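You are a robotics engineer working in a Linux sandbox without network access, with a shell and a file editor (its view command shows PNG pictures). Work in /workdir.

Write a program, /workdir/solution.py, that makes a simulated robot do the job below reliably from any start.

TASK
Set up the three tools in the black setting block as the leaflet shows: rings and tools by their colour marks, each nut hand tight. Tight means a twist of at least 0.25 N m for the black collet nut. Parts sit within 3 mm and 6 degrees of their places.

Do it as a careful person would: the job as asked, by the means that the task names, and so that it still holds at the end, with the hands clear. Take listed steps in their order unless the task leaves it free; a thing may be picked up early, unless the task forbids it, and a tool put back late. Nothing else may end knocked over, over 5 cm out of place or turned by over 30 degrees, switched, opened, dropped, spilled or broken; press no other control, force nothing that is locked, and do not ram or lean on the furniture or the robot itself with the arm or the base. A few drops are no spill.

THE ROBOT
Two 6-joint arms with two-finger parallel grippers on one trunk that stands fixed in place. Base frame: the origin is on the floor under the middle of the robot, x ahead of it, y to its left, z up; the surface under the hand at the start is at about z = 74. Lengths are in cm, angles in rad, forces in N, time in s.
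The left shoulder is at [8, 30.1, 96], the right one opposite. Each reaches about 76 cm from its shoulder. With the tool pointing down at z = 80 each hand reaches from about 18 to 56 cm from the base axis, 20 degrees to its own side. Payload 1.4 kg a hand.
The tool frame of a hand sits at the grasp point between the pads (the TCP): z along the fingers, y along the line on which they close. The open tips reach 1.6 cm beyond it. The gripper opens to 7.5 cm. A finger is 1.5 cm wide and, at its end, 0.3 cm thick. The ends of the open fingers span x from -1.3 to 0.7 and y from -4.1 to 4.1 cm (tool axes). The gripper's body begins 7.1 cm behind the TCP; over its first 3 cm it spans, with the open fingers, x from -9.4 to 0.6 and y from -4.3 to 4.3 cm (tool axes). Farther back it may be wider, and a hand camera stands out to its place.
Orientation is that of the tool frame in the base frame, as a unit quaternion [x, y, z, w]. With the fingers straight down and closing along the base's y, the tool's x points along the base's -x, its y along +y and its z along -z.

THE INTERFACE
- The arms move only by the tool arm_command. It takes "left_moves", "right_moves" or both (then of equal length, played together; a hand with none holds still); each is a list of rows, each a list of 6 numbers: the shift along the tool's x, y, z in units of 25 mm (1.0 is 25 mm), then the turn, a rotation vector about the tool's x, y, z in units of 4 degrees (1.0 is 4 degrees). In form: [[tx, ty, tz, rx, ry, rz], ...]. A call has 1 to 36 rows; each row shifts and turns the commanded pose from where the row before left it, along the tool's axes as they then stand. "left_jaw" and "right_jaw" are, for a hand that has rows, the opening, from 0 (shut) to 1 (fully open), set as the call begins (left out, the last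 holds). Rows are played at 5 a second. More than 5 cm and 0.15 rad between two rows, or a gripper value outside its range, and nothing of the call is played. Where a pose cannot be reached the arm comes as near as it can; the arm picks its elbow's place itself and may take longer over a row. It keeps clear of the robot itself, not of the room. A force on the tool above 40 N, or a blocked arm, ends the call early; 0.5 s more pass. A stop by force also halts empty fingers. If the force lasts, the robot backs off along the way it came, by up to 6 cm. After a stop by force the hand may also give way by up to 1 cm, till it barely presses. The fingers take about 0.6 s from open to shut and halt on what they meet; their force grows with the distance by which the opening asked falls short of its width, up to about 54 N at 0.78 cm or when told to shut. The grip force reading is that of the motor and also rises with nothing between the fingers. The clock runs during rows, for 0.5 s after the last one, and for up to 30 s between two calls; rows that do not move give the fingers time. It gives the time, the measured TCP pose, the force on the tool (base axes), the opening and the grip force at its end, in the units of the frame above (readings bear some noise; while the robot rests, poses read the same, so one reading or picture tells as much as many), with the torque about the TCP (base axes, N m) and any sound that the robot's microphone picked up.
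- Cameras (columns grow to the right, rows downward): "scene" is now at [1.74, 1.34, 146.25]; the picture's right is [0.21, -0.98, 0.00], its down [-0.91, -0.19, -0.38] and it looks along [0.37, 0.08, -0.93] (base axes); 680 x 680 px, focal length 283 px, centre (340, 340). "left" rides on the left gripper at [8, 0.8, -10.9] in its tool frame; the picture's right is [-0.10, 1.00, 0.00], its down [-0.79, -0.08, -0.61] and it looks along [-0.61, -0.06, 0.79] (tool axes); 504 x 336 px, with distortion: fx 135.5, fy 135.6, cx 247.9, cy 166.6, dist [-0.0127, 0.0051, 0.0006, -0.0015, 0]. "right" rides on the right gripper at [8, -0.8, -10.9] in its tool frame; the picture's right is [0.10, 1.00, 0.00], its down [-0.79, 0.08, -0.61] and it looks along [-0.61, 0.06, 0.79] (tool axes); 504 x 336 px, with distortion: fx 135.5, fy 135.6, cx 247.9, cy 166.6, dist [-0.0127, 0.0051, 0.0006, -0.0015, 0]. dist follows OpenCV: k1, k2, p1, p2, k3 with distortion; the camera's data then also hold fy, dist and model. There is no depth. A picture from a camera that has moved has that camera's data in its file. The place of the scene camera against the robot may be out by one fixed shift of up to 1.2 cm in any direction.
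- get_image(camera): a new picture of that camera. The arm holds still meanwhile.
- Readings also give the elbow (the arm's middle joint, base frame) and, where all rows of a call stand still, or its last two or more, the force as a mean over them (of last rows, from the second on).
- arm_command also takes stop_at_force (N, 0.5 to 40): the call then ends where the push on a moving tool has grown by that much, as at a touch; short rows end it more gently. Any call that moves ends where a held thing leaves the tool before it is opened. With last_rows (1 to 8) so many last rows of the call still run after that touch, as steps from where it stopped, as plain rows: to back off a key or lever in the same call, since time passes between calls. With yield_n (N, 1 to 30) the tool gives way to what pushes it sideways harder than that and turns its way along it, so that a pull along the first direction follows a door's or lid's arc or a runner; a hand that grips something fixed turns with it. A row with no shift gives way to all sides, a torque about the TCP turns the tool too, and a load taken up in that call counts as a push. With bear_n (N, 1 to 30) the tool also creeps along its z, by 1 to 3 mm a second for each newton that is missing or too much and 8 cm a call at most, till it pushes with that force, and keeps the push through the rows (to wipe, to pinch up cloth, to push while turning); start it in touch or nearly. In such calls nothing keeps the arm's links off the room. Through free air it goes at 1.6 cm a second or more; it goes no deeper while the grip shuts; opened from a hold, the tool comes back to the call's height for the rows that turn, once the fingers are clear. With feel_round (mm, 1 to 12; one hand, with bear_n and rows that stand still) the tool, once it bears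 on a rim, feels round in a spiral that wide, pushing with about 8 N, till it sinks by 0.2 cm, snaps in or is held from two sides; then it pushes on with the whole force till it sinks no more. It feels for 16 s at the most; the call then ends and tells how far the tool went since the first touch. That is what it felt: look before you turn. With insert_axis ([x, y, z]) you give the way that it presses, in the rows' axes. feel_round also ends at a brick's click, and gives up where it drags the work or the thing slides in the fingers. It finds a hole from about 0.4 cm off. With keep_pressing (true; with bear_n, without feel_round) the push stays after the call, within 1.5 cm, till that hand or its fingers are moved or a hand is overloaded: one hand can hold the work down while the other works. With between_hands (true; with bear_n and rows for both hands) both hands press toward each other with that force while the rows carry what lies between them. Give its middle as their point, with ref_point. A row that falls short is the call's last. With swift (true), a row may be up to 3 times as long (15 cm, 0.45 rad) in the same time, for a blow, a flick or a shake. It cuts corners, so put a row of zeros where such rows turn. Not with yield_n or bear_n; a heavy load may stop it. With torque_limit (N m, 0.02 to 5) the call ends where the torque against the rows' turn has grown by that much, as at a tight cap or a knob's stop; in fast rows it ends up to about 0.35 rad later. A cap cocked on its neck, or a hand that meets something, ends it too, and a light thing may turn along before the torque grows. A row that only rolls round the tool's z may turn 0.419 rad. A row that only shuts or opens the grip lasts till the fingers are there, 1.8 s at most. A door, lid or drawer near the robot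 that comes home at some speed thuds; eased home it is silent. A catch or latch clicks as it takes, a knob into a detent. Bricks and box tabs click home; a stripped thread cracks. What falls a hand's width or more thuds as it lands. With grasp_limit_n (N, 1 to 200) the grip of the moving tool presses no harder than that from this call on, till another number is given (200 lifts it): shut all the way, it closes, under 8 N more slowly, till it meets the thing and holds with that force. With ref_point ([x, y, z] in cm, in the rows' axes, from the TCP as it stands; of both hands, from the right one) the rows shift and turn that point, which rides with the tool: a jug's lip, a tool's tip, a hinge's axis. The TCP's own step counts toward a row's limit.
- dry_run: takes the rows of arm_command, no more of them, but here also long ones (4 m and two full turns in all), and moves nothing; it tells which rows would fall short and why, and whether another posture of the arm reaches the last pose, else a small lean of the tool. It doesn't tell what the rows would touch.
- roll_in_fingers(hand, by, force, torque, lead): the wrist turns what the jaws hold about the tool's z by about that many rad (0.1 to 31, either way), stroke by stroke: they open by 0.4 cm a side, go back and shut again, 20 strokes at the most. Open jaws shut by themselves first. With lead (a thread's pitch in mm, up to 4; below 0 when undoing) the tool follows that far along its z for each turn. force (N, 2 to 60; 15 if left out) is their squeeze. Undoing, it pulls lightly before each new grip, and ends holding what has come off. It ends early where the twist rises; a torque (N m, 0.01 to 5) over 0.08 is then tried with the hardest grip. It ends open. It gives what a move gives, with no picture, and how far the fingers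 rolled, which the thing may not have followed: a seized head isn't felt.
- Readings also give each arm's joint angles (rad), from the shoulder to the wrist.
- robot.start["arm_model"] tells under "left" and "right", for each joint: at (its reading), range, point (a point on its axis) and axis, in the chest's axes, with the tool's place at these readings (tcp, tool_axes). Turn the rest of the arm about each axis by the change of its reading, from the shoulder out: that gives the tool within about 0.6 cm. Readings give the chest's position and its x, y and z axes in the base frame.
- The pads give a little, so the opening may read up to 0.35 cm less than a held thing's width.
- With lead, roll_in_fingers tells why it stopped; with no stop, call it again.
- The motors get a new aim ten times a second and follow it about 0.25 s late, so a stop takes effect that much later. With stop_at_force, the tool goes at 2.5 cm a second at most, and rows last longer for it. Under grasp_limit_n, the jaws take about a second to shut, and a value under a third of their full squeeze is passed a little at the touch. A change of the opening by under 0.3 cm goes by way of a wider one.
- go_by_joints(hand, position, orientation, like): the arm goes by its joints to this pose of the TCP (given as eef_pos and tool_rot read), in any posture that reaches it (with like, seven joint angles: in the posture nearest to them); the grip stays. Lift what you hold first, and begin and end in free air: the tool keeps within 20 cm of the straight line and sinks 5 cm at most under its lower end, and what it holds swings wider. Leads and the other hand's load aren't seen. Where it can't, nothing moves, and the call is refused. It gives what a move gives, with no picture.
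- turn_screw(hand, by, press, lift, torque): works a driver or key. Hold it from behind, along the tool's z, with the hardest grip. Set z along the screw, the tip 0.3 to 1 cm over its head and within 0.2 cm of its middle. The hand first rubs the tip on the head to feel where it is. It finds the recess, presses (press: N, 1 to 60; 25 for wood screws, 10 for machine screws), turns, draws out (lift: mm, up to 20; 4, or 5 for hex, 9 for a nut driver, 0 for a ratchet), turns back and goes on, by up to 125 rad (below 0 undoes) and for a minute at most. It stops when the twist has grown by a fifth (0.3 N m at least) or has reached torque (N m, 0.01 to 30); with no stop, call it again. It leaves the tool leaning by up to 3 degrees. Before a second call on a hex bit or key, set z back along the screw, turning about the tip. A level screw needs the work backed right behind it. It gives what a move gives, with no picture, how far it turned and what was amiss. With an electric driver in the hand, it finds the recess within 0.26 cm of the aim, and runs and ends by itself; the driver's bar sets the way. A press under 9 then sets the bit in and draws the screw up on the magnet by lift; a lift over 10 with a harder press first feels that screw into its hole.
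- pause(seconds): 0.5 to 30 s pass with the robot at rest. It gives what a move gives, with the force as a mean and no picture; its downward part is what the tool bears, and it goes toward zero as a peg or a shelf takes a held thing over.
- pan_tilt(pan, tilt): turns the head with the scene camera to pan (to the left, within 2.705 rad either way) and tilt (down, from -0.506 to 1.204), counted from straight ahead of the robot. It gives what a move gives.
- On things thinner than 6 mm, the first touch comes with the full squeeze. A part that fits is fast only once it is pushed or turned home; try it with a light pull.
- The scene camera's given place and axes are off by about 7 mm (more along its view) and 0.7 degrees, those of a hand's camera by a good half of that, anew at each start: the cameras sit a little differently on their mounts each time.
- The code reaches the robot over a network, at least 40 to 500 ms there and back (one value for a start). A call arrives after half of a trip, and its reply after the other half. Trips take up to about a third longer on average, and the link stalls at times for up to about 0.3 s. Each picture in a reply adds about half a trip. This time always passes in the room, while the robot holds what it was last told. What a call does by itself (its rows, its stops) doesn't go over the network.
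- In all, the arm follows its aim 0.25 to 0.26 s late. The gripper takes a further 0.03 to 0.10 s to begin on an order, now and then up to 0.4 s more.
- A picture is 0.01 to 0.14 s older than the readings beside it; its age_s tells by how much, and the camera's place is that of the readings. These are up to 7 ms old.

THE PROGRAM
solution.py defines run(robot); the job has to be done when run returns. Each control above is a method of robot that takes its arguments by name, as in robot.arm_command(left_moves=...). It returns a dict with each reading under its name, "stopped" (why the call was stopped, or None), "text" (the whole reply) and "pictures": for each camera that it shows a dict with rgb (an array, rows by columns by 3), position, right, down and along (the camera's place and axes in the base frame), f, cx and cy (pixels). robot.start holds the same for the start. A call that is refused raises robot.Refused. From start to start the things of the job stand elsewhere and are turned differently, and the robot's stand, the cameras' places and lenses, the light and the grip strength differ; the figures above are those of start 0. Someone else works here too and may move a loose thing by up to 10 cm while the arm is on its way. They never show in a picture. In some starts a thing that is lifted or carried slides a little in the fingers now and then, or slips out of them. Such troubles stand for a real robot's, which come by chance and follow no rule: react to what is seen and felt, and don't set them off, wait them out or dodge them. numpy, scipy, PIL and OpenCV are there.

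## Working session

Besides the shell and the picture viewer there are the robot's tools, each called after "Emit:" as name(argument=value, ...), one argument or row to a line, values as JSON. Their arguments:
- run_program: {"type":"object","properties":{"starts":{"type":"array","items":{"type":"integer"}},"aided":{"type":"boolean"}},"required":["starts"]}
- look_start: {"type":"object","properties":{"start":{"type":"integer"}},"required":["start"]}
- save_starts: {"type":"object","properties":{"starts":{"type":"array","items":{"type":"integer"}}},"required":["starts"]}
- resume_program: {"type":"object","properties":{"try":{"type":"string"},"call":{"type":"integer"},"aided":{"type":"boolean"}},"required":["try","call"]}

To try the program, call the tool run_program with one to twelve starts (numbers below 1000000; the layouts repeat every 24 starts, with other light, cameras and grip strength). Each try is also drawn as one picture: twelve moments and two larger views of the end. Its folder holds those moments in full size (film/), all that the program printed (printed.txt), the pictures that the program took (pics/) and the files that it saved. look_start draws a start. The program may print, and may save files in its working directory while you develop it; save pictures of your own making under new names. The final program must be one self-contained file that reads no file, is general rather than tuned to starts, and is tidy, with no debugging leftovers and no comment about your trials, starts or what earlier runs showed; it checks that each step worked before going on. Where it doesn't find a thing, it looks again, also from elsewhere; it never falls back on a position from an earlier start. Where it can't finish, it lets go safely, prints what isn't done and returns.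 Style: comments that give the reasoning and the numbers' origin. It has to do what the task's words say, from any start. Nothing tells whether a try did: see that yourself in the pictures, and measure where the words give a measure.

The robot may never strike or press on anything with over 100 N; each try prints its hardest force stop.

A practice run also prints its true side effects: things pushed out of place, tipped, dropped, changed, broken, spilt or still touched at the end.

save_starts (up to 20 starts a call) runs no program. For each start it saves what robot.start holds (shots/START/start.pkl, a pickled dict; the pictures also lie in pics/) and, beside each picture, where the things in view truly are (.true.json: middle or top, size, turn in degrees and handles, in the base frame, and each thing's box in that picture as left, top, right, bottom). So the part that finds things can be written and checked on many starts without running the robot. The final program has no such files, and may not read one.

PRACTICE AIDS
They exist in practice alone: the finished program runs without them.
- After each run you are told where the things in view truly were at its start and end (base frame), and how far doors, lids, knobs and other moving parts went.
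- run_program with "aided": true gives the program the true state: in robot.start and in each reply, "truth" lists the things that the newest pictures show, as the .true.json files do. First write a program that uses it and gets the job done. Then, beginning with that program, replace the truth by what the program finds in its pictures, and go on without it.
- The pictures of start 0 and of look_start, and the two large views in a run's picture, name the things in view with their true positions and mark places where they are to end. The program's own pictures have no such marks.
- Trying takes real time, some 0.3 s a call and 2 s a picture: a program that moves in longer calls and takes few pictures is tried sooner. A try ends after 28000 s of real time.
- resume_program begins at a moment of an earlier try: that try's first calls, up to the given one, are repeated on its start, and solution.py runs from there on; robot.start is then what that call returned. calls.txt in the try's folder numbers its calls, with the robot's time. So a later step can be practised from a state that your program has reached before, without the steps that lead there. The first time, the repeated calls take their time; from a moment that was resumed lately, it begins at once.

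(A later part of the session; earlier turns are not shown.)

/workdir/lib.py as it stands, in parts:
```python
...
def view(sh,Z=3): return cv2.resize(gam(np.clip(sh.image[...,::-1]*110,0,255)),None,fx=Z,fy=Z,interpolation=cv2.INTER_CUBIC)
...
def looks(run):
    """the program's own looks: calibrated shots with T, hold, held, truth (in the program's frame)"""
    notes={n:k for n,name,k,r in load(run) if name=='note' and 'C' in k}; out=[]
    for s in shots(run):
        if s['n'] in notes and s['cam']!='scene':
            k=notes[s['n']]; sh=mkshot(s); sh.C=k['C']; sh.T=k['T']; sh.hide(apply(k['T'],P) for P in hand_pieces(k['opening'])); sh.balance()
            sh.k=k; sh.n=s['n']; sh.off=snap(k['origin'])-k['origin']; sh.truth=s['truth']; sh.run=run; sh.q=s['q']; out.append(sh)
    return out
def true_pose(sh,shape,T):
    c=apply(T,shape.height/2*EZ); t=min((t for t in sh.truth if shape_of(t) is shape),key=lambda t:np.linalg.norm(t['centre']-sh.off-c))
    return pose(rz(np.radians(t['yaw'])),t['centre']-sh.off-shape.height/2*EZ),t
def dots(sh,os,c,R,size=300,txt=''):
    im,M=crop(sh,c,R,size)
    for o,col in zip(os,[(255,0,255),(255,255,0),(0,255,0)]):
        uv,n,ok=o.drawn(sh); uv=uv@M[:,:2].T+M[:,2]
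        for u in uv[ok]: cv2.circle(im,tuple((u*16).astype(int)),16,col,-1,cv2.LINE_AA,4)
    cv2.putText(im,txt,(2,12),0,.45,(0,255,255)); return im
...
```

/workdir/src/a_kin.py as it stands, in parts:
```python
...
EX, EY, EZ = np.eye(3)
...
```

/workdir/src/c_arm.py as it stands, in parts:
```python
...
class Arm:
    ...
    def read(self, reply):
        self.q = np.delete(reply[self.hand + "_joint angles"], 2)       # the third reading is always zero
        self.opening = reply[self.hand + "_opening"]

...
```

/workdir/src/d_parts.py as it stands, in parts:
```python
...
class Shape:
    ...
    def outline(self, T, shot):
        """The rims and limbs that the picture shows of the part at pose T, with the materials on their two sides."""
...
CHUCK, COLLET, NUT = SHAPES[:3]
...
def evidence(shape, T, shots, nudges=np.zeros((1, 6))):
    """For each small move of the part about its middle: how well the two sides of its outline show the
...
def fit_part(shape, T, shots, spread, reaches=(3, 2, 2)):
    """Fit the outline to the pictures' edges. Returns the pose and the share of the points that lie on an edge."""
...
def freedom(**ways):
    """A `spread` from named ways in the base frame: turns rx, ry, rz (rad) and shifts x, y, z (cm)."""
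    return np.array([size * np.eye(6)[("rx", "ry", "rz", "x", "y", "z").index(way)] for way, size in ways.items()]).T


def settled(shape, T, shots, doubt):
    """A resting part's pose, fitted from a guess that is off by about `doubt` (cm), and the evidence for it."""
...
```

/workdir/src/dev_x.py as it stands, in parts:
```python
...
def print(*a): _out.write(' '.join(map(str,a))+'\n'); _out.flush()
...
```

```bash
cd /workdir; cat src/h_job.py src/dev_log.py src/dev_x.py; cat brief.sh seg.sh mk.sh
```

```text
# ---------------------------------------------------------------------------------------------
# The job

THREAD = np.radians(1460)                     # a nut runs down 0.6 cm in this turn, after dropping 0.2 cm onto its thread
# The torque reading holds up to 0.15 N m of the joints' friction, so this leaves 0.4 for the 0.25 asked.
TIGHT = 0.55
ATTEMPTS = 14                                 # each slip or surprise costs one
# Parts find their way in from 0.3 cm off. One that catches is tried again by that much ahead or aside, and
# further along the view, which is the least sure way.
PECKS = ((0, 0), (0.3, 0), (-0.3, 0), (0, 0.3), (0, -0.3), (0.6, 0), (-0.6, 0))


class Job(Rig):
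    def fetch(self, move):
        """Take the part. Returns False where it stands a little otherwise than planned for."""
        arm, part, shape = move.arm, move.part, move.part.shape
        self.travel(arm, raised(part.T @ move.grasp, shape.hover), shape.opening)
        self.creep(arm, raised(part.T @ move.grasp, shape.hover))
        shot = self.look(arm)
        if not part.place:
            T, score = settled(shape, part.T, [shot], 0.35)
            if score < shape.sure:
                raise Trouble("the %s isn't where it was seen" % shape.name)
            d, part.T = difference(T, part.T), T
            if np.linalg.norm(d[3:]) > 1.0 or np.linalg.norm(d[:3]) > 0.25:
                return False
        G = part.T @ move.grasp
        self.go(arm, raised(G, shape.hover - 0.7), G)
        if np.linalg.norm(difference(G, arm.true())[3:]) > 0.25:
            self.creep(arm, G, 0.2)
        self.wait(arm, 8, jaw=0, grasp_limit_n=shape.squeeze)
        if abs(arm.opening - shape.width) > 0.45:
            self.bench.parts.remove(part)
            raise Trouble("the fingers missed the %s" % shape.name)
        arm.part, arm.hold, arm.taken = part, centred(inv(arm.true()) @ part.T), (part.T, part.place, arm.true())
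        arm.force, part.place, part.home = shape.weight * EZ, None, False
        self.go(arm, raised(G, rise_over(shape, part.T)), step=1.0)
        return True

    def check_hold(self, arm):
        if abs(arm.opening - arm.part.shape.width) > 0.6:
            raise Trouble("the %s has slipped from the fingers" % arm.part.shape.name)

    def bring(self, arm, goal, place):
        """Carry the part to over its goal, and see there how it lies in the fingers. Returns the goal, turned
        about its axis to where the arm has the least strain."""
        shape, rise = arm.part.shape, rise_over(arm.part.shape, goal)
        goals = spun(goal, HEADINGS[list(spins(shape))])
        space = self.bench.space([arm.part] + (self.bench.stack(place) if place else []))
        for _ in range(3):
            self.check_hold(arm)
            costs = strain(arm, goals @ inv(arm.hold), rise, space, shape.opening)
            if np.isinf(costs.min()):
                raise Trouble("the %s can't be put down as it is held" % shape.name)
            goal, before = goals[np.argmin(costs)], arm.hold
            self.travel(arm, raised(goal @ inv(arm.hold), rise))
            self.creep(arm, raised(goal @ inv(arm.hold), rise))
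            self.check_hold(arm)
            shot = self.look(arm)
            arm.hold = in_hand(shape, arm.true(), arm.hold, shot)[0]
            if np.linalg.norm(difference(arm.hold, before)[:3]) < 0.1:
                break
        return goal

    def sink(self, arm, goal, aims, height, limit):
        """Lower the part to this height over each of the aims in turn, till it gets under the limit. The soft arm
        trails by up to 0.4 cm and presses only 8 N for each cm, so after the first it is urged by that much."""
        for k, aim in enumerate(aims[:1] + aims):
            self.go(arm, raised(aim @ inv(arm.hold), height - 0.4 * (k > 0)), step=0.3 if k else 0.6, free=False)
            self.check_hold(arm)
            if (arm.true() @ arm.hold)[2, 3] - goal[2, 3] < limit:
                return True
        return False

    def lower(self, arm, goal, place):
        """Lower the part gate by gate, and tell whether it got home. If it catches at the first, it is lifted and
        tried a little aside. Past that it can't stray, and is worked in: a chuck by turning it between the lugs,
        the others by sliding them to and fro across the middle."""
        shape, across = arm.part.shape, arm.true()[:3, 1] * (1, 1, 0)
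        # The fingertips would reach the chuck's nose before a collet is home; it drops the last 0.5 cm.
        end = 0.5 if place and shape is COLLET else -0.1
        gates = [gate - shape.seat for gate in shape.gates] if place else [2.5 if shape.slim and goal[2, 2] > 0.9 else 0.3]
        stages = [(gate - 0.7, gate - 0.25) for gate in gates if gate > end + 1] + [(end, end + (0.45 if place else 0.9))]
        for ahead, aside in PECKS:
            entry = shifted(goal, ahead * np.cross(across, EZ) + aside * across)
            self.go(arm, raised(entry @ inv(arm.hold), gates[0] + 0.6))
            self.creep(arm, raised(entry @ inv(arm.hold), gates[0] + 0.4), 0.12)
            if self.sink(arm, goal, [entry], *stages[0]):
                if shape is CHUCK:
                    aims = list(spun(entry, np.array([0, 0.1, -0.1, 0.2, -0.2, 0.3, -0.3])))
                else:                         # friction holds it back by about 0.5 cm
                    aims = [entry] + list(shifted(entry, 0.9 * about(2, 1.57 + 2.7 * np.arange(8)) @ across))
                if all(self.sink(arm, goal, aims, *stage) for stage in stages[1:]):
                    return True
                break
        self.go(arm, raised(goal @ inv(arm.hold), rise_over(shape, goal)), step=1.0, free=False)
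        return False

    def let_go(self, arm):
        """Hand the weight over, let the arm's springs relax so that it doesn't jump, open, and rise."""
        part, arm.force = arm.part, np.zeros(3)
        self.go(arm, arm.true(), free=False)
        self.wait(arm, 3, jaw=part.shape.opening)
        arm.part = None
        self.go(arm, raised(arm.true(), part.shape.hover))

    def inspect(self, part, shot):
        """See that a part is in its place, and how high. One that isn't there has to be found anew."""
        seat = self.bench.seat(part.shape, part.place)
        height, score = standing(part.shape, seat, [shot])
        if score < 0.6 * part.shape.sure:     # the part underneath hides some of its outline
            self.bench.parts.remove(part)
            raise Trouble("the %s isn't in the %s place" % (part.shape.name, part.place))
        part.sit(part.place, seat, height)

    def put(self, arm, goal, place):
        part = arm.part
        if not any(self.lower(arm, self.bring(arm, goal, place), place) for _ in range(2)):
            raise Trouble("the %s doesn't go home" % part.shape.name)
        part.T, part.place = goal, place
        self.let_go(arm)
        if place:
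            self.inspect(part, self.look(arm))

    def tighten(self, nut):
        """Run the nut down stroke by stroke, the hand circling it, then twist it tight."""
        stack = self.bench.stack(nut.place)
        # Round a tool, the gripper's body clears the tip from a lean of 40 degrees on.
        leans = LEANS[(LEANS > 0.7) | (stack[-1] is nut)]
        arm, lean, first, last = best_stroke(self.arms, nut.T[:3, 3], self.bench.space(stack), leans[leans < 1.0])

        def grip(heading):
            sunk = 0.2 + 0.6 * min(nut.turned / THREAD, 1.0)
            return shifted(NUT.grasp(heading, lean), self.bench.seat(NUT, nut.place)[:3, 3] - sunk * EZ)

        def circle(start, end, pause, **options):
            headings = np.linspace(start, end, int(abs(end - start) / 0.125) + 2)[1:]
            self.play({arm: [arm.wanted] * pause + arm.route([grip(h) for h in headings] + [grip(end)])}, **options)

        def heading_now():
            return np.arctan2(-arm.true()[0, 1], arm.true()[1, 1])

        def torque():
            return self.reply[arm.hand + "_ft_torque"][2]

        back, start = pose(p=-5 * EZ), (first + last) / 2 + 0.25
        self.travel(arm, grip(start) @ back, NUT.opening)
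        self.look(arm)
        self.go(arm, grip(start))
        snug, nut.tight = nut.turned > THREAD, False
        while not nut.tight and nut.turned < 2 * THREAD:
            # To run it down, 0.6 cm short of the nut's width gives some 40 N, which slips before harm is done.
            self.wait(arm, 4, jaw=0 if snug else NUT.width - 0.6, grasp_limit_n=200)
            if abs(arm.opening - NUT.width) > 0.45:
                raise Trouble("the fingers missed the nut")
            if snug:
                for heading in start - 0.05 * np.arange(1, 15):         # the torque grows by 0.13 N m a step
                    self.play({arm: arm.route([grip(heading)] * 2)}, free=False)
                    nut.tight = torque() > TIGHT
                    if nut.tight:
                        break
            else:
                arm.force = (-1.0 if nut.turned else -3.0) * EZ         # a light push makes the thread catch
                circle(start, last, 0, free=False, torque_limit=0.25)
            snug, arm.force = not snug and (self.reply["stopped"] or torque() > 0.22), np.zeros(3)
            nut.turned += start - heading_now()
            if snug or nut.tight:
                self.go(arm, nudged(arm.true(), np.r_[0.07 * EZ, 0, 0, 0]), free=False)     # unwind before opening
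            start = (first + last) / 2 + 0.25 if snug or nut.tight else first
            circle(heading_now(), start, 3, jaw=NUT.opening)
        self.go(arm, grip(start) @ back)
        self.regain()
        nut.tight = nut.tight and nut.turned > 0.85 * THREAD            # any sooner, it has only jammed
        if not nut.tight:
            raise Trouble("the %s nut doesn't get tight" % nut.place)
        nut.T = raised(self.bench.seat(NUT, nut.place), -0.8)
        if stack[-1] is not nut:
            self.inspect(stack[-1], self.look(arm))

    def put_back(self, arm):
        """Return the part to where it was taken from. If need be, the hand just goes back to where it took it."""
        part, (T, place, G) = arm.part, arm.taken
        try:
            self.put(arm, T, place)
        except Trouble:
            if arm.part and arm.opening > 0.3:
                self.travel(arm, raised(G, rise_over(part.shape, T)))
                self.go(arm, G, step=0.6, free=False)
                self.let_go(arm)

    def withdraw(self):
        """Empty the hands, and park them."""
        for arm in self.arms:
            if arm.part and arm.opening > 0.3:
                self.put_back(arm)
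            if arm.part or arm.opening < OPEN - 0.5:
                lost, arm.part, arm.force = arm.part, None, np.zeros(3)
                self.bench.parts = [part for part in self.bench.parts if part is not lost]
                self.wait(arm, 3, jaw=min(arm.opening + 2, OPEN))
            self.park(arm)

    def do(self, step):
        """One step of the leaflet, for all three places."""
        for _ in range(12):
            for nut in self.bench.parts:
                if nut.shape is NUT and nut.done and not nut.tight:
                    self.tighten(nut)
            move = next_move(self.bench, self.arms, step)
            if move is None:
                return
            if self.fetch(move):
                self.put(move.arm, move.goal, move.place)
        raise Trouble("the %ss don't get to their places" % step)

    def work(self, attempt):
        """Look at how things stand, and do whatever of the leaflet is left."""
        if self.bench:
            self.withdraw()
        else:
            self.begin()
        self.survey(attempt)
        for step in STEPS:
            self.do(step)
        for nut in self.bench.parts:          # a collet chuck is tightened with the tool in: make sure of each
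            if nut.shape is NUT:
                self.tighten(nut)

    def undone(self):
        """What is left to do, in words."""
        if not self.bench:
            return ["everything"]
        return (["the %s of the %s place" % (step, colour) for colour in COLOURS for step in STEPS
                 if not self.bench.has(step, colour)]
                + ["tightening the %s nut" % nut.place for nut in self.bench.parts
                   if nut.shape is NUT and nut.done and not nut.tight])


def run(robot):
    job = Job(robot)
    for attempt in range(ATTEMPTS):
        try:
            job.work(attempt)
            if not job.undone():
                break
        except Trouble as trouble:
            print("Looking again:", trouble)
    for _ in range(3):
        try:
            job.withdraw()
            break
        except Trouble as trouble:
            print("Withdrawing again:", trouble)
    print("Not done: " + ", ".join(job.undone()) if job.undone() else "All three tools are set up.")

import pickle as _pk, time as _tm
class Rec:
    """development only: records every call"""
    def __init__(s, robot):
        s._r = robot; s.start = robot.start; s.Refused = robot.Refused; s.n = 0; s.truth = None
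        s._f = open('log.pkl', 'wb'); s._put('start', {}, robot.start)
    def _put(s, name, k, r):
        s.truth = r.get('truth') or s.truth
        r = dict(r); r.pop('text', None) if name in ('get_image',) else None
        r['pictures'] = {c: {a: b for a, b in p.items() if a != 'rgb'} for c, p in r.get('pictures', {}).items()}
        _pk.dump((s.n, name, k, r), s._f); s._f.flush()
    def note(s, **k):
        _pk.dump((s.n, 'note', k, {}), s._f); s._f.flush()
    def __getattr__(s, name):
        def f(**k):
            s.n += 1
            r = getattr(s._r, name)(**k); s._put(name, k, r); return r
        return f

# ---- development only
import traceback as _tb, time as _time, resource as _res
np.set_printoptions(precision=2,suppress=True,linewidth=200)
_out=open('out.txt','w'); _print=print
def print(*a): _out.write(' '.join(map(str,a))+'\n'); _out.flush()
def _snap(o): return np.array([49.5+5*round((o[0]-49.5)/5),3.9+5*round((o[1]-3.9)/5),74.])
_NAMES={'collet chuck':'bare collet chuck','collet nut':'black collet nut',**{c+' ring':c+' marker ring' for c in COLOURS}}
_J=None
def _truth(shape,T):
    off=_snap(_J.bench.origin)-_J.bench.origin; c=apply(T,shape.height/2*EZ)+off
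    L=[t for t in (_J.robot.truth or []) if t['name']==_NAMES.get(shape.name,shape.name)]
    if not L: return 'no truth'
    t=min(L,key=lambda t:np.linalg.norm(t['centre']-c))
    return 'true-est %s tilt %s/%.0f'%(t['centre']-c,t['tilt'],np.degrees(np.arccos(np.clip(T[2,2],-1,1))))+(' dyaw %.0f'%((t['yaw']-np.degrees(np.arctan2(T[1,0],T[0,0]))+90)%180-90) if shape is CHUCK else '')
def _say(*a): print('%4d %6.1f'%(_J.robot.n,_J.reply['time']),*a)
def _wrap(owner,name,before=None,after=None):
    f=getattr(owner,name) if owner else globals()[name]
    def g(*a,**k):
        if before: before(*a,**k)
        r=f(*a,**k)
        if after: after(r,*a,**k)
        return r
    setattr(owner,name,g) if owner else globals().__setitem__(name,g)
_in=[]
def _ck(job):
    _pk.dump(dict(arms=job.arms,bench=job.bench,shapes=SHAPES),_Slim(open('ck_%d.pkl'%job.robot.n,'wb')))
def _state(job): return dict(arms=[dict(vars(a),part=job.bench.parts.index(a.part) if a.part else None) for a in job.arms],origin=job.bench.origin,fixed=job.bench.fixed.astype('f2'),clutter=job.bench.clutter.astype('f2'),parts=[dict(vars(p),shape=p.shape.name) for p in job.bench.parts])
def _ck(job):
    import gzip
    with gzip.open('ck_%d.pkl'%job.robot.n,'wb') as f: _pk.dump(_state(job),f)
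def restore(robot,run,n):
    import gzip
    d=_pk.load(gzip.open('/workdir/runs/%s/ck_%d.pkl'%(run,n))); job=Job.__new__(Job); job.robot=robot; job.reply=robot.start
    job.bench=Bench(d['origin']); job.bench.fixed,job.bench.clutter=d['fixed'].astype('f4'),d['clutter'].astype('f4')
    for v in d['parts']:
        p=Part(None,None); vars(p).update(v); p.shape=next(s for s in SHAPES if s.name==v['shape']); job.bench.parts.append(p)
    job.arms=[]
    for v in d['arms']:
        a=Arm.__new__(Arm); vars(a).update(v); a.part=None if v['part'] is None else job.bench.parts[v['part']]; job.arms.append(a)
    globals()['_J']=job; return job
def _init(r,job,robot): globals()['_J']=job
_wrap(Job,'__init__',after=_init)
def _f0(job,m):
    _ck(job); _in[:]=['fetch']; G=m.part.T@m.grasp
    _say('FETCH',m.part.shape.name,m.part.T[:3,3],m.arm.hand,'lean %.0f head %.0f cost %.1f ->'%(np.degrees(np.arccos(-G[2,2])),np.degrees(np.arctan2(-G[0,1],G[1,1])),m.cost),m.place or m.goal[:2,3])
def _f1(r,job,m):
    _in[:]=[]; _say('  lifted' if r else '  replan','op %.2f'%m.arm.opening,_truth(m.part.shape,m.arm.true()@m.arm.hold) if r else '')
_wrap(Job,'fetch',_f0,_f1)
_wrap(None,'settled',after=lambda r,shape,T,shots,doubt:_in==['fetch'] and _say('  seen score %.2f moved'%r[1],r[0][:3,3]-T[:3,3],_truth(shape,r[0])))
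_wrap(None,'in_hand',after=lambda r,shape,T,hold,shot:_say('  inhand score %.2f d'%r[1],difference(T@r[0],T@hold)[3:],'swing %.1f'%np.degrees(difference(r[0],hold)[1]),_truth(shape,T@r[0])))
_wrap(Job,'lower',lambda job,arm,goal,place:(_ck(job),_in.__setitem__(slice(None),['lower',goal])),lambda r,*a:(_in.clear(),r or _say('  NOTE lower failed')))
def _g1(r,job,arm,*goals,**k):
    if _in[:1]==['lower'] and not k.get('free',True):
        T=arm.true()@arm.hold; _say('    down cmd %.2f foot'%((goals[-1]@arm.hold)[2,3]-_in[1][2,3]),T[:3,3]-_in[1][:3,3],'F',np.array(job.reply[arm.hand+'_wrist_force']),_truth(arm.part.shape,T))
    if _in==['fetch'] and len(goals)==2: _say('    at grasp',difference(arm.true(),goals[-1])[3:])
_wrap(Job,'go',after=_g1)
_n=[0]
_wrap(Job,'creep',lambda job,*a:_n.__setitem__(0,job.robot.n),lambda r,job,arm,T,tol=9:tol<9 and _say('    crept %d'%(job.robot.n-_n[0]),difference(arm.true(),T)[3:]))
def _p1(r,job,arm):
    p=_in.pop(); _say('  PUT',_truth(p.shape,p.T))
_wrap(Job,'let_go',lambda job,arm:_in.__setitem__(slice(None),[arm.part]),_p1)
_wrap(None,'standing',after=lambda r,shape,seat,shots:(len(shots)==1 or r[1]>.15) and _say('  standing' if len(shots)==1 else '  NOTE standing',shape.name,'dz %.2f score %.2f'%r))
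def _pl(r,job,routes,jaw=None,free=True,**k):
    job.robot.note(arms={a.hand:dict(way=a.way,q=a.q,T=a.true(),hold=a.hold,held=a.part and a.part.shape.name,theta=a.theta,bias=a.bias,play=a.play,wanted=a.wanted,aim=a.aim) for a in routes},origin=job.bench and job.bench.origin,free=free)
    t=job.reply['text']; x=[l for l in t.split('\n') if l and not l.startswith(('stops so','time','left_','right_','chest','head','left joints','right joints'))]
    if x: _say('  ##',' | '.join(x))
    if _in==['tighten'] and not free:
        a=list(routes)[0]; _say('    turn Mz %.2f op %.2f head %.0f F'%(job.reply[a.hand+'_ft_torque'][2],a.opening,np.degrees(np.arctan2(-a.true()[0,1],a.true()[1,1]))),np.array(job.reply[a.hand+'_wrist_force']),_truth(NUT,raised(a.true(),-1.9)))
_wrap(Job,'play',after=_pl)
_wrap(Job,'tighten',lambda job,nut:(_ck(job),_in.__setitem__(slice(None),['tighten']),_say('TIGHTEN',nut.place)),lambda r,job,nut:(_in.clear(),_say('  TIGHT after %.0f'%np.degrees(nut.turned),_truth(NUT,nut.T))))
_wrap(None,'best_stroke',after=lambda r,*a:_say('  stroke',r[0].hand,np.degrees(r[1:])))
_wrap(Job,'withdraw',lambda job:(_in.clear(),_ck(job) if job.bench and job.bench.fixed is not None else 0,_say('WITHDRAW',job.reply['text'].split('\n')[-1][:100],[(t['name'],t['centre'],t['tilt']) for t in (job.robot.truth or []) if t.get('tilt',0)>8])))
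def _s1(r,job,*a):
    B=job.bench; _say('SURVEY origin',B.origin,'lacking',[s.name for s in SHAPES if B.lacking(s)],'lying',[(p.shape.name,p.T[:3,3]) for p in B.parts if p.T[2,2]<.9],'cpu %.0f mem %d'%(_time.process_time(),_res.getrusage(0).ru_maxrss/1000))
_wrap(Job,'survey',after=_s1)
def _l1(shot,job,arm): job.robot.note(parts=[(p.shape.name,p.T,p.place) for p in job.bench.parts],C=shot.C,T=arm.true(),hand=arm.hand,opening=arm.opening,origin=job.bench.origin,hold=arm.hold if arm.part else None,held=arm.part.shape.name if arm.part else None)
_wrap(Job,'look',after=_l1)
_wrap(Job,'locate',after=lambda r,job,shot,prior:(r[2]<.5 or np.linalg.norm(r[0][3:])>.5 and len(job.bench.parts)) and _say('    locate share %.2f'%r[2],r[0][3:],np.degrees(r[0][:3])))
_run=run
def run(robot):
    try: _run(Rec(robot))
    except Exception: print(_tb.format_exc()); _print('CRASH'); return
    _say('END cpu %.0f mem %d'%(_time.process_time(),_res.getrusage(0).ru_maxrss/1000)); _print('ended')
#!/bin/bash
# brief.sh run... : the notable lines of a run's log
for r in "$@"; do echo "== $r"; grep -a "Looking\|Not done\|Withdrawing\|##\|Error\|END\|replan\|NOTE\|lacking \['\|lying \[(" /workdir/runs/$r/out.txt | sed 's/; the commanded pose.*//' | cut -c1-${W:-170} | head -${H:-14}; done
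#!/bin/bash
# seg.sh run from to : log lines of these calls
awk -v a=$2 -v b=$3 '($1+0>=a && $1+0<=b)' /workdir/runs/$1/out.txt | sed 's/  */ /g; s/\[ /[/g; s/ \]/]/g' | cut -c1-${W:-170} | head -${H:-60}
#!/bin/bash
cd /workdir; cat src/[a-h]_*.py src/dev_log.py src/dev_x.py "$@" > solution.py; python3 -c "import ast;ast.parse(open('solution.py').read())"
```

```bash
cd /workdir; cat lib.py | head -80; cat mock.py | head -120; ls runs | tail -12; H=40 W=200 ./seg.sh 023_start84 0 40
```

```text
from util import *
for _f in sorted(glob.glob('/workdir/src/[b-h]_*.py')): exec(compile(open(_f).read(),_f,'exec'))
def pic(s):
    d=dict(s); d['rgb']=s['bgr'][...,::-1]; return d
def mkshot(s): return Shot(pic(s))
def view(sh,Z=3): return cv2.resize(gam(np.clip(sh.image[...,::-1]*110,0,255)),None,fx=Z,fy=Z,interpolation=cv2.INTER_CUBIC)
def show(sh,o,C=None,Z=3,col=(255,0,255),im=None):
    if im is None: im=view(sh,Z)
    uv,n,ok=o.drawn(sh,C); t=n[:,::-1]*[-1,1]*.6
    for u,t in zip(uv[ok],t[ok]): draw(im,np.array([u-t,u+t]),Z,col)
    return im
def truth_of(st):
    T={}
    for c in('scene','left','right'):
        d=json.load(open(f'/workdir/shots/{st%24}/pics/000_{c}.true.json'))
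        for t in (d if isinstance(d,list) else d['things']): T[(t['name'],tuple(t['centre']))]=t
    return list(T.values())
def snap(o): return np.array([49.5+5*round((o[0]-49.5)/5),3.9+5*round((o[1]-3.9)/5),74.])
def cal(st):
    L=pickle.load(open(f'/workdir/tmp/cal{st}.pkl','rb'))
    for sh in L[1:]: sh.image=sh.image.astype('f4'); sh.materials=None
    return L[0],L[1:]
def sideview(sh,c,R=5,z0=-2.5,z1=13,K=28):
    d=np.r_[np.array(c[:2])-sh.C[:2,3],0]; d/=np.linalg.norm(d); t=np.cross(d,EZ)
    u,z=np.meshgrid(np.arange(-R,R,1/K),np.arange(z1,z0,-1/K)); P=np.r_[c[:2],74]+u[...,None]*t+z[...,None]*EZ
    uv=sh.project(P).astype('f4'); im=gam(np.clip(cv2.remap(sh.image,uv,None,cv2.INTER_CUBIC)[...,::-1]*110,0,255))
    return np.ascontiguousarray(im),t
def recal(run,upto=10**9):
    """calibrated shots of a logged run (re-fitted offline)"""
    S=shots(run); start=dict(load(run)[0][3]); start['pictures']={s['cam']:pic(s) for s in S[:3]}
    sc=mkshot(S[3]); sc.balance(); origin=snap(find_block(sc)); arms={h:Arm(h,start) for h in HANDS}; out=[]
    for s in S[4:6]:
        a=arms[s['cam']]; a.read(s['last']); sh=mkshot(s); sh.image/=np.median(sh.image)
        a.mount=nudged(a.mount,fit_camera(sh,hand_outline(a.hand,a.opening),a.mount,np.diag([.005]*3+[.45]*3)**2)[0])
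    for s in S[6:]:
        if s['cam']=='scene' or s['n']>upto: continue
        a=arms[s['cam']]; q0=a.q; a.read(s['last']); a.way=np.clip(a.way+(a.q-q0)/.002,-1,1)
        sh=mkshot(s); sh.C,prior=a.camera(); hide(sh,[apply(a.true(),P) for P in hand_pieces(a.opening)]); sh.balance()
        x,cov,share=fit_camera(sh,bench_outline(origin,sh.C[:3,3]),sh.C,prior)
        wide=np.linalg.inv(np.linalg.inv(cov)-.96*np.linalg.inv(prior)); a.learn(nudged(sh.C,wide@np.linalg.solve(cov,x)),wide); sh.C=a.camera()[0]
        sh.truth=s['truth']; sh.n=s['n']; sh.T=a.true(); sh.softened={}; out.append(sh)
    return origin,out
NAMES={'bare collet chuck':'collet chuck','black collet nut':'collet nut',**{c+' marker ring':c+' ring' for c in COLOURS}}
def shape_of(t):
    n=NAMES.get(t['name'],t['name']); return next((s for s in SHAPES if s.name==n),None)
def pose_of(t): return pose(rz(np.radians(t['yaw'])),[t['centre'][0],t['centre'][1],t['foot_top_z'][0]])
def crop(sh,c,R,size=300):
    uv=sh.project(c); k=max(np.linalg.norm(sh.project(c+R*sh.C[:3,i])-uv) for i in (0,1)); Z=size/2/k
    M=np.array([[-Z,0,size/2+Z*uv[0]],[0,-Z,size/2+Z*uv[1]]]) if sh.dist is not None else np.array([[Z,0,size/2-Z*uv[0]],[0,Z,size/2-Z*uv[1]]])
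    return gam(np.clip(cv2.warpAffine(sh.image[...,::-1].copy(),M,(size,size),flags=cv2.INTER_CUBIC)*110,0,255)),M
def overlay(sh,o,c,R,size=300,txt=''):
    im,M=crop(sh,c,R,size); uv,n,ok=o.drawn(sh); uv=uv@M[:,:2].T+M[:,2]; n=n@M[:,:2].T/abs(M[0,0])
    for u,nn,m in zip(uv[ok],n[ok],o.inner[ok]): cv2.circle(im,tuple((u*16).astype(int)),20,[(255,255,0),(255,0,255),(0,255,0),(0,128,255),(255,255,255),(255,0,0),(0,0,255)][m],-1,cv2.LINE_AA,4)
    cv2.putText(im,txt,(2,12),0,.45,(0,255,255)); return im
def looks(run):
    """the program's own looks: calibrated shots with T, hold, held, truth (in the program's frame)"""
    notes={n:k for n,name,k,r in load(run) if name=='note' and 'C' in k}; out=[]
    for s in shots(run):
        if s['n'] in notes and s['cam']!='scene':
            k=notes[s['n']]; sh=mkshot(s); sh.C=k['C']; sh.T=k['T']; sh.hide(apply(k['T'],P) for P in hand_pieces(k['opening'])); sh.balance()
            sh.k=k; sh.n=s['n']; sh.off=snap(k['origin'])-k['origin']; sh.truth=s['truth']; sh.run=run; sh.q=s['q']; out.append(sh)
    return out
def true_pose(sh,shape,T):
    c=apply(T,shape.height/2*EZ); t=min((t for t in sh.truth if shape_of(t) is shape),key=lambda t:np.linalg.norm(t['centre']-sh.off-c))
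    return pose(rz(np.radians(t['yaw'])),t['centre']-sh.off-shape.height/2*EZ),t
def dots(sh,os,c,R,size=300,txt=''):
    im,M=crop(sh,c,R,size)
    for o,col in zip(os,[(255,0,255),(255,255,0),(0,255,0)]):
        uv,n,ok=o.drawn(sh); uv=uv@M[:,:2].T+M[:,2]
        for u in uv[ok]: cv2.circle(im,tuple((u*16).astype(int)),16,col,-1,cv2.LINE_AA,4)
    cv2.putText(im,txt,(2,12),0,.45,(0,255,255)); return im
SH={s.name:s for s in SHAPES}
"""offline logic test: ideal arms, stubbed perception.  mock.py [-v] [-x extra.py] layouts..."""
import sys,os,time,io,contextlib,traceback
os.environ['OMP_NUM_THREADS']=os.environ['OPENBLAS_NUM_THREADS']='1'
exec(open('/workdir/lib.py').read())
def bench_of(k):
    f=f'/workdir/tmp/bench{k}.pkl'
    if not os.path.exists(f):
        d=pickle.load(open(f'/workdir/shots/{k}/start.pkl','rb')); sc=Shot(d['pictures']['scene']); sc.balance(); o=find_block(sc); B=Bench(o); B.fixed=B.furniture([sc]); so=snap(o)
        fx=np.roll(B.fixed,np.round((so-o)[:2]/CELL).astype(int),(0,1)); pickle.dump((so,fx,0*fx),open(f,'wb'))
    o,f,c=pickle.load(open(f,'rb')); B=Bench(snap(o)); B.fixed,B.clutter=np.maximum(f,30.*(GRID[...,0]<14.5)*(abs(GRID[...,1])<22)),c
    B.parts=[Part(shape_of(t),pose_of(t)) for t in truth_of(k) if shape_of(t)]
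    return B
class Mock:
    class Refused(Exception): pass
    def __init__(s,k,event=None):
        s.W=bench_of(k); s.start=pickle.load(open(f'/workdir/shots/{k}/start.pkl','rb')); s.event=event; s.n=0
        s.T={h:reading(s.start,h) for h in HANDS}; s.op={h:7.5 for h in HANDS}; s.held={h:None for h in HANDS}; s.t=0.; s.Mz={h:0 for h in HANDS}; s.worst={}; s.lifts=0
        for h in HANDS: s.start[h+'_joint angles']=np.insert(inverse(h,s.T[h]),2,0)
    def reply(s,stopped=None):
        r=dict(stopped=stopped,time=s.t,text='')
        for h in HANDS:
            r.update({h+'_eef_pos':s.T[h][:3,3],h+'_tool_rot':Rotation.from_matrix(s.T[h][:3,:3]).as_quat(),h+'_joint angles':np.insert(inverse(h,s.T[h]),2,0),h+'_opening':s.op[h],h+'_ft_torque':[0,0,s.Mz[h]],h+'_wrist_force':[0,0,0],h+'_grip_force':0})
        return r
    def pan_tilt(s,**k): return s.reply()
    def go_by_joints(s,hand,position,orientation,like): s.T[hand]=pose(Rotation.from_quat(orientation).as_matrix(),position); return s.reply()
    def jaw(s,h,w):
        T=s.T[h]
        if s.held[h] and w>s.op[h]:
            p,hold=s.held[h]; s.held[h]=None; s.Mz[h]=0
            if not p.place:
                c=[c for c in COLOURS if np.linalg.norm(p.T[:2,3]-s.W.seat(p.shape,c)[:2,3])<.4]
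                up=p.T[2,2]>.98
                if c and up: p.place=c[0]; assert abs(p.T[2,3]-74-p.shape.seat)<.7,('height',p.shape.name,p.T[2,3]); p.T=s.W.seat(p.shape,c[0]); p.home=True
                elif up or p.T[2,2]<-.98: assert apply(p.T,p.shape.skin)[:,2].min()<74.5,('dropped',p.shape.name); p.T=raised(p.T,74-apply(p.T,p.shape.skin)[:,2].min())
                else: assert apply(p.T,p.shape.skin)[:,2].min()<74.7,('dropped',p.shape.name)
        if not s.held[h] and w<s.op[h]:
            for p in sorted(s.W.parts,key=lambda p:-p.shape.width if p.shape is not CHUCK or not p.place else 0):
                P=apply(inv(T)@p.T,p.shape.skin); P=P[(P[:,2]>-2)&(P[:,2]<1.5)&(P[:,0]<.6)&(P[:,0]>-1.5)&(abs(P[:,1])<s.op[h]/2)]
                if len(P) and np.ptp(P[:,1])>w and not(p.place and p.shape.step=='ring' and T[2,3]>84):
                    s.held[h]=(p,inv(T)@p.T); s.op[h]=np.ptp(P[:,1])-.1; s.lifts+=1
                    if p.shape is not NUT or not p.place: p.place=None; p.home=False
                    return
        if not s.held[h]: s.op[h]=w
    def arm_command(s,**k):
        s.n+=1; hs=[h for h in HANDS if h+'_moves' in k]; n=len(k[hs[0]+'_moves']); assert 0<n<=36; s.t+=n*.2+.7; stop=None
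        for h in hs:
            if h+'_jaw' in k: s.jaw(h,7.5*k[h+'_jaw'])
        for h in hs:
            p=s.held[h] and s.held[h][0]; Ts=[]
            for row in np.array(k[h+'_moves']):
                d=pose(rot(np.radians(4*row[3:])),2.5*row[:3]); assert np.linalg.norm(row[:3])<=2 and np.linalg.norm(row[3:])*np.radians(4)<=.15
                T0=s.T[h]; s.T[h]=T0@d; q=inverse(h,s.T[h]); assert np.all(q>Q_LOW-1e-6) and np.all(q<Q_HIGH+1e-6),('reach',q); Ts.append(s.T[h])
                if p and p.shape is NUT and p.place:
                    p.turned-=difference(s.T[h],T0)[2]; s.Mz[h]=max(p.turned-THREAD-1,0)*2.6; p.T=shifted(s.W.seat(NUT,p.place),-(.2+.6*min(p.turned/THREAD,1))*EZ)
                    if s.Mz[h]>k.get('torque_limit',9): stop='torque'; break
                elif p:
                    p.T=s.T[h]@s.held[h][1]
                    if s.event and s.event(s,h,p): s.held[h]=None; s.op[h]=0.; stop='the held thing left the tool'; break
            Ts=np.array(Ts); near=[x for x in s.W.parts if x is p or np.linalg.norm(x.T[:2,3]-Ts[:,:2,3],axis=1).min()<1.8 and x.place]
            if Ts[:,2,3].min()<104:
                sp=s.W.space(near); g=sp.gap(Ts,hand_balls(h,s.op[h])).min(); s.worst['hand']=min(s.worst.get('hand',(9,)),(round(float(g),1),s.n))
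                J=chain(h,inverse(h,Ts))[0]; L=np.concatenate([J[2]+(J[3]-J[2])*u for u in (.3,.6,.8,1)]); g=sp.gap(pose(p=L),np.array([[0,0,0,4.5]])).min(); s.worst['arm']=min(s.worst.get('arm',(9,)),(round(float(g),1),s.n))
        return s.reply(stop)
    def note(s,**k): pass
class Fake: pass
def _look(job,arm):
    if arm.part: arm.part.T=arm.true()@arm.hold
    f=Fake(); f.arm=arm; return f
def _survey(job,variant=0):
    W=job.robot.W
    if not job.bench: job.bench=Bench(W.origin); job.bench.fixed,job.bench.clutter=W.fixed,W.clutter
    for row in VIEWS:
        for l,r in zip(row,row[::-1]): job.swing(l,r)
    job.bench.parts=[p for p in job.bench.parts if p.place]+[Part(p.shape,p.T.copy()) for p in W.parts if not p.place]
def settled(shape,T,shots,doubt):
    p=min((p for p in M.W.parts if p.shape is shape),key=lambda p:np.linalg.norm(p.T[:3,3]-T[:3,3]))
    if np.linalg.norm(p.T[:3,3]-T[:3,3])>1: return T,0.
    return (p.T.copy() if shape is CHUCK else pose(T[:3,:3],p.T[:3,3])),1.
def in_hand(shape,T,hold,shot): return hold,2.
def standing(shape,seat,shots): return 0.,float(any(p.shape is shape and np.linalg.norm(p.T[:3,3]-seat[:3,3])<1 for p in M.W.parts))
Rig.look=_look; Rig.survey=_survey; Rig.begin=lambda job:job.swing(FACING_WALL,FACING_WALL)
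Arm.feel_friction=lambda a:setattr(a,'wanted',a.q)
PLAY=PLAY*0; STIFFNESS=STIFFNESS*1e6
if os.path.exists('/workdir/mock_more.py'): exec(open('/workdir/mock_more.py').read())
def trial(k,event=None,verbose=False):
    global M
    M=Mock(k,event); t0=time.time(); out=io.StringIO()
    with contextlib.redirect_stdout(sys.stdout if verbose else out):
        try: run(M)
        except Exception: print(traceback.format_exc()[-700:])
    ok=all(p.done for p in M.W.parts) and all(p.turned>THREAD for p in M.W.parts if p.shape is NUT)
    print(k,'OK' if ok else 'FAIL','%d calls %d grips sim %.0f cpu %.0f'%(M.n,M.lifts,M.t,time.time()-t0),M.worst,out.getvalue().replace('All three tools are set up.\n','').strip().replace('\n',' | ')[-900:],flush=True)
    return ok
if __name__=='__main__':
    for k in map(int,sys.argv[1:] or range(24)): trial(k)
020_start55
020_start56
021_start55
022_start0
023_start72
023_start73
023_start77
023_start79
023_start80
023_start84
023_start88
023_start94
 23 28.9 SURVEY origin [59. 9.8 74.] lacking [] lying [] cpu 8 mem 355
 23 28.9 FETCH spring collet [68.15 7.71 74.] left lean 48 head -0 cost 10.8 -> [48. -0.6]
 27 47.8 locate share 0.46 [-0.02 0.26 0.08] [0.06 0.37 0.26]
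 27 47.8 seen score 0.35 moved [-0.43 0.05 0.] true-est [0.39 -0.06 0.] tilt 0/0
Looking again: the spring collet isn't where it was seen
 27 47.8 WITHDRAW head pan, tilt: [0.0, 1.0] []
 31 57.1 locate share 0.89 [-0.5 0.22 0.84] [0.23 0.04 -0.63]
Looking again: the spring collet isn't where it was seen
Looking again: the spring collet isn't where it was seen
Looking again: the spring collet isn't where it was seen
Looking again: the spring collet isn't where it was seen
Looking again: the spring collet isn't where it was seen
Looking again: the spring collet isn't where it was seen
Looking again: the spring collet isn't where it was seen
Looking again: the spring collet isn't where it was seen
Looking again: the spring collet isn't where it was seen
Looking again: the spring collet isn't where it was seen
Looking again: the spring collet isn't where it was seen
Looking again: the spring collet isn't where it was seen
Looking again: the spring collet isn't where it was seen
Not done: the chuck of the red place, the ring of the red place, the collet of the red place, the nut of the red place, the tool of the red place, the chuck of the yellow place, the ring of the yellow
```

```bash
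cd /workdir; grep -a "seen score\|FETCH" runs/023_start84/out.txt | cut -c1-150 | head -12; echo; cat runs/023_start*/out.txt | grep -a -A3 "FETCH" | grep -a "FETCH\|seen score" | awk '/FETCH/{n=$4" "$5} /seen score/{print n,$5}' | sort | awk '{k=$1" "$2; a[k]=a[k]" "$3} END{for(k in a) print k,a[k]}' | cut -c1-250
cat > t37.py <<'E'
exec(open('lib.py').read())
L=[s for s in looks('023_start84') if s.n>24 and np.linalg.norm(s.T[:2,3]-[68,7.7])<3][:3]; ims=[]
for sh in L:
    T=[T for n,T,p in sh.k['parts'] if n=='spring collet' and T[0,3]>65][0]; U,t=true_pose(sh,COLLET,T); V,sc=settled(COLLET,T,[sh],.35)
    print(sh.n,T[:3,3],U[:3,3],V[:3,3],sc,evidence(COLLET,U,[sh]),fit_part(COLLET,V,[sh],freedom(x=.2,y=.2))[1])
    ims.append(dots(sh,[COLLET.outline(V,sh)[0],COLLET.outline(U,sh)[0]],U[:3,3]+1.5*EZ,4,400))
cv2.imwrite('tmp/a.png',np.vstack([np.hstack(ims),cv2.resize(view(L[0],2)[::-1,::-1],(1200,800))]))
E
python3 t37.py
```

```text
  23   28.9 FETCH spring collet [68.15  7.71 74.  ] left lean 48 head -0 cost 10.8 -> [48.  -0.6]
  27   47.8   seen score 0.35 moved [-0.43  0.05  0.  ] true-est [ 0.39 -0.06  0.  ] tilt 0/0
  49   79.4 FETCH spring collet [68.16  7.74 74.  ] left lean 48 head -0 cost 10.8 -> [48.  -0.6]
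  53   97.0   seen score 0.35 moved [-0.3   0.03  0.  ] true-est [ 0.25 -0.07  0.  ] tilt 0/0
  75  129.4 FETCH spring collet [68.17  7.78 74.  ] left lean 48 head -0 cost 10.9 -> [ 42.  -12.2]
  79  147.5   seen score 0.35 moved [-0.23 -0.02  0.  ] true-est [ 0.16 -0.07  0.  ] tilt 0/0
 101  178.7 FETCH spring collet [68.17  7.75 74.  ] left lean 48 head -0 cost 10.9 -> [ 42.  -12.2]
 105  196.2   seen score 0.29 moved [-0.28  0.04  0.  ] true-est [ 0.22 -0.09  0.  ] tilt 0/0
 127  228.2 FETCH spring collet [68.15  7.76 74.  ] left lean 48 head -0 cost 10.9 -> [48.  -0.6]
 131  245.8   seen score 0.34 moved [-0.36  0.05  0.  ] true-est [ 0.31 -0.1   0.  ] tilt 0/0
 153  277.0 FETCH spring collet [68.22  7.77 74.  ] left lean 48 head -0 cost 11.0 -> [48.  -0.6]
 157  295.4   seen score 0.35 moved [-0.43 -0.01  0.  ] true-est [ 0.31 -0.07  0.  ] tilt 0/0

spring collet  0.27 0.29 0.29 0.29 0.30 0.33 0.34 0.34 0.35 0.35 0.35 0.35 0.35 0.36 0.36 0.57 0.60 0.60 0.64 0.67 0.69 0.70 0.72 0.72 0.74 0.74 0.75 0.76 0.76 0.77 0.79 0.81 0.82
red ring  0.55 0.81 0.84 0.85 0.86 0.91
edge finder  0.71 0.72 0.73 0.75 0.78 0.89
countersink [34.22  0.64
collet nut  0.15 0.57 0.64 0.64 0.67 0.70 0.73 0.74 0.74 0.77 0.78 0.79 0.79 0.80 0.81 0.82 0.82 0.83 0.95
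yellow ring  0.60 0.66 0.71 0.72 0.80 0.86
green ring  0.74 0.86 0.90 0.91 0.92 0.93 0.93
countersink [60.09  0.63
twist drill  0.51 0.60 0.64 0.65 0.72 0.74
collet chuck  0.18 0.25 0.32 0.32 0.42 0.45 0.48 0.50 0.50 0.52 0.52 0.52 0.54 0.54 0.55 0.55 0.56 0.56 0.58 0.58 0.59 0.60 0.64
countersink [  0.20 0.22 0.52 0.57 0.62 0.67
27 [68.15   7.712 74.   ] [68.1  7.7 74. ] [67.681  7.804 74.   ] 0.2494932020252401 (array([0.051]), 352.0) 0.5
53 [68.156  7.736 74.   ] [68.1  7.7 74. ] [67.866  7.763 74.   ] 0.34576995873993094 (array([0.223]), 352.0) 0.525
79 [68.173  7.783 74.   ] [68.1  7.7 74. ] [67.945  7.767 74.   ] 0.3503334793177518 (array([0.273]), 352.0) 0.48148148148148145
```

View /workdir/tmp/a.png

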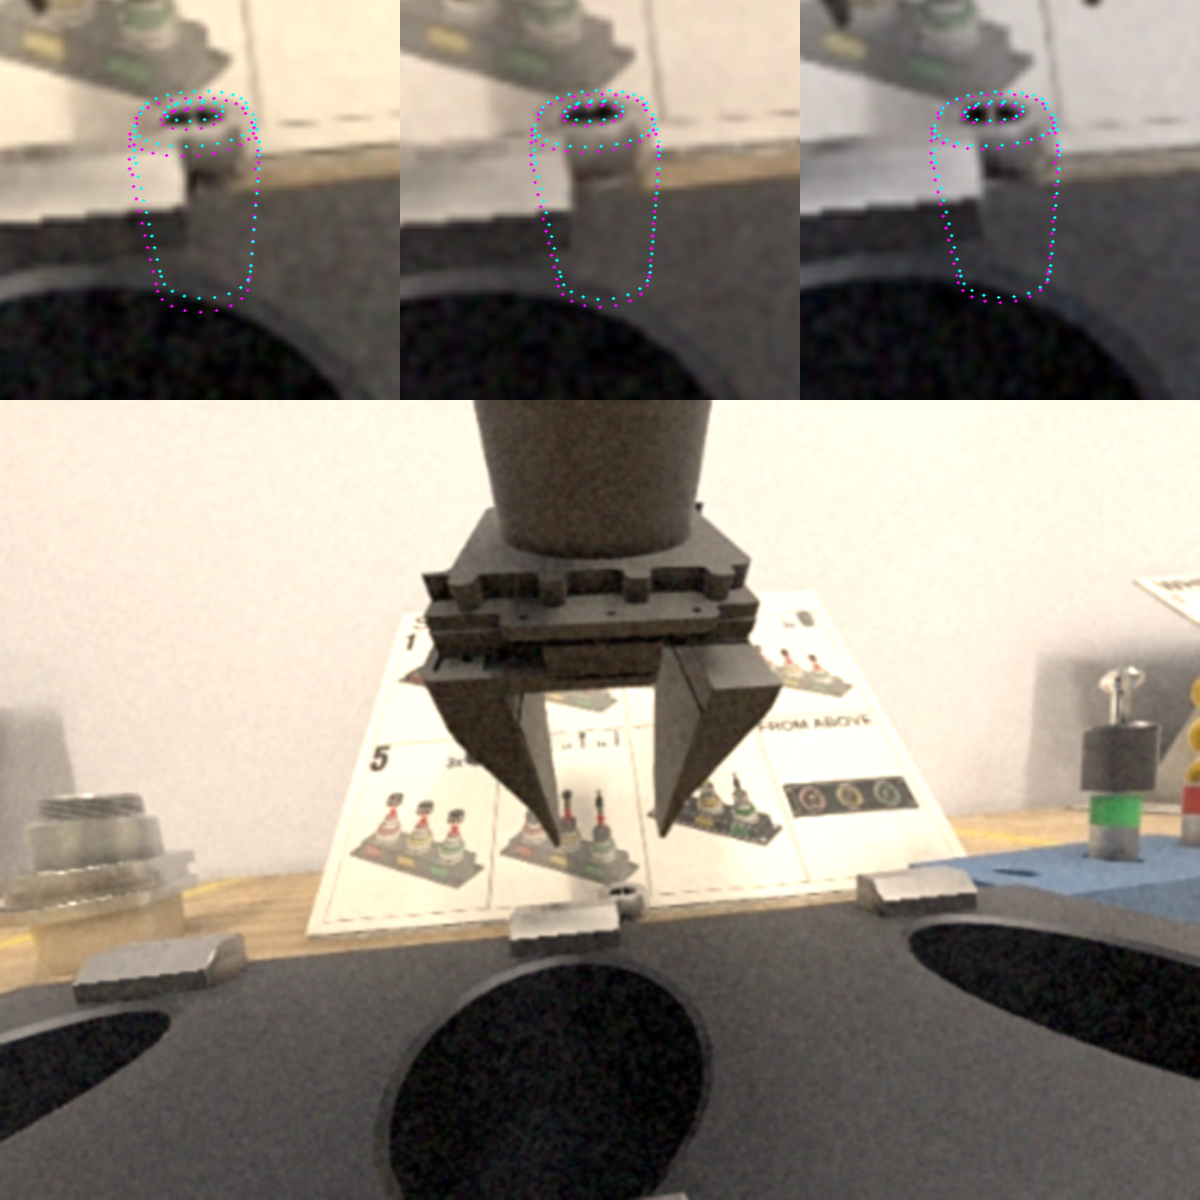

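```bash
cd /workdir; H=50 W=210 ./seg.sh 023_start77 20 110 | grep -v "down cmd\|crept"; echo; H=70 W=210 ./seg.sh 023_start79 20 75
```

```text
 23 30.7 SURVEY origin [53.6 4.4 74.] lacking [] lying [] cpu 8 mem 357
 23 30.7 FETCH countersink [60.09 7.97 74.] left lean 33 head -10 cost 5.1 -> [42.8 16.2]
 27 49.8 seen score 0.63 moved [-0.02 -0.07 0.] true-est [0.04 0. 0.05] tilt 0/0
 28 52.0 at grasp [0.03 -0. 0.32]
 34 62.9 WITHDRAW head pan, tilt: [0.0, 0.998] [('countersink', [63.6, 6.8, 75.0], 84)]
 37 70.7 locate share 0.90 [-1.3 0.42 1.04] [0.21 -0.33 -0.57]
 55 93.8 SURVEY origin [53.6 4.4 74.] lacking [] lying [('countersink', array([51.71, -51.51, 74.55]))] cpu 15 mem 357
 55 93.8 FETCH collet chuck [55.19 27.98 74.] left lean 25 head -25 cost 0.1 -> yellow
 59 111.5 seen score 0.54 moved [0.01 -0. 0.] true-est [-0. 0.03 0.01] tilt 0/0 dyaw 1
 60 114.0 at grasp [-0.08 0.01 0.01]
 62 118.4 lifted op 3.94 true-est [0.04 0.07 -0.15] tilt 2/2 dyaw 1
 65 124.3 inhand score 1.05 d [0.09 -0. -0.] swing -0.6 true-est [0.11 -0.06 0.] tilt 1/1 dyaw 1
 75 140.6 PUT true-est [-0.1 0. 0.01] tilt 0/0 dyaw 1
 76 140.6 standing collet chuck dz -0.04 score 0.41
 76 140.6 FETCH collet chuck [54.59 40.68 74.] left lean 18 head -32 cost 0.1 -> red
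 79 147.6 seen score 0.60 moved [-0.02 0.08 0.] true-est [0.04 0.05 0.01] tilt 0/0 dyaw -4
 80 150.1 at grasp [0.21 0.11 0.68]
 85 161.1 lifted op 3.94 true-est [0.05 0.12 -0.1] tilt 1/1 dyaw -4
 88 167.1 inhand score 1.07 d [0.12 0.04 0.06] swing -0.8 true-est [0.19 0.11 -0.09] tilt 1/1 dyaw -4
 100 187.6 PUT true-est [-0.1 0. 0.01] tilt 0/0 dyaw 1
 101 187.6 standing collet chuck dz -0.05 score 0.37
 101 187.6 FETCH collet chuck [34.79 20.64 74.] right lean 30 head 74 cost 0.2 -> green
 106 205.9 seen score 0.50 moved [-0.03 -0.08 0.] true-est [0.05 0.14 0.01] tilt 0/0 dyaw -0
 107 208.3 at grasp [-0.06 -0.01 -0.12]
 109 212.8 lifted op 3.94 true-est [-0.09 0.28 -0.26] tilt 1/1 dyaw -0

 23 29.1 SURVEY origin [58.4 5. 74.] lacking [] lying [] cpu 9 mem 365
 23 29.1 FETCH collet chuck [55.06 31.43 74.] left lean 25 head 29 cost 0.1 -> red
 27 46.5 seen score 0.56 moved [0.06 -0.11 0.] true-est [-0.02 0.18 0.01] tilt 0/0 dyaw -1
 28 49.0 at grasp [0.1 -0.11 0.11]
 32 55.4 WITHDRAW head pan, tilt: [0.0, 1.0] [('bare collet chuck', [46.8, 30.2, 77.1], 90)]
 35 61.4 locate share 0.91 [-1.43 1.16 0.64] [-0.21 -0.34 -0.73]
 53 83.4 SURVEY origin [58.4 5. 74.] lacking [] lying [('collet chuck', array([38.43, -40.11, 76.65]))] cpu 17 mem 365
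 53 83.4 FETCH collet chuck [68.63 32.18 74.] left lean 42 head 15 cost 0.2 -> yellow
 57 103.1 seen score 0.50 moved [0.22 -0.03 0.] true-est [-0.15 0.15 0.01] tilt 0/0 dyaw 2
 58 105.5 at grasp [0.08 -0.04 0.48]
 60 109.5 crept 2 [0.12 -0.12 0.22]
 62 115.0 lifted op 3.93 true-est [-0.25 0.12 -0.31] tilt 1/1 dyaw 2
 65 121.4 inhand score 1.05 d [0.04 -0.05 -0.16] swing -0.4 true-est [0.05 -0.06 0.05] tilt 1/0 dyaw 2
 68 127.1 crept 2 [-0.06 0.04 -0.01]
 69 128.5 down cmd 2.30 foot [-0.03 0.1 2.21] F [2.4 -0.8 -5.3] true-est [-0.07 -0.06 0.1] tilt 1/0 dyaw 2
 70 130.3 down cmd -0.10 foot [-0.02 0. 0.01] F [0.7 -0.3 -3.1] true-est [-0.08 -0.06 0.1] tilt 1/0 dyaw 2
 73 134.4 PUT true-est [-0.1 0. 0.01] tilt 0/0 dyaw 2
 74 134.4 standing collet chuck dz -0.14 score 0.48
 74 134.4 FETCH collet chuck [73.43 43.33 74.] left lean 57 head 25 cost 0.7 -> red
```

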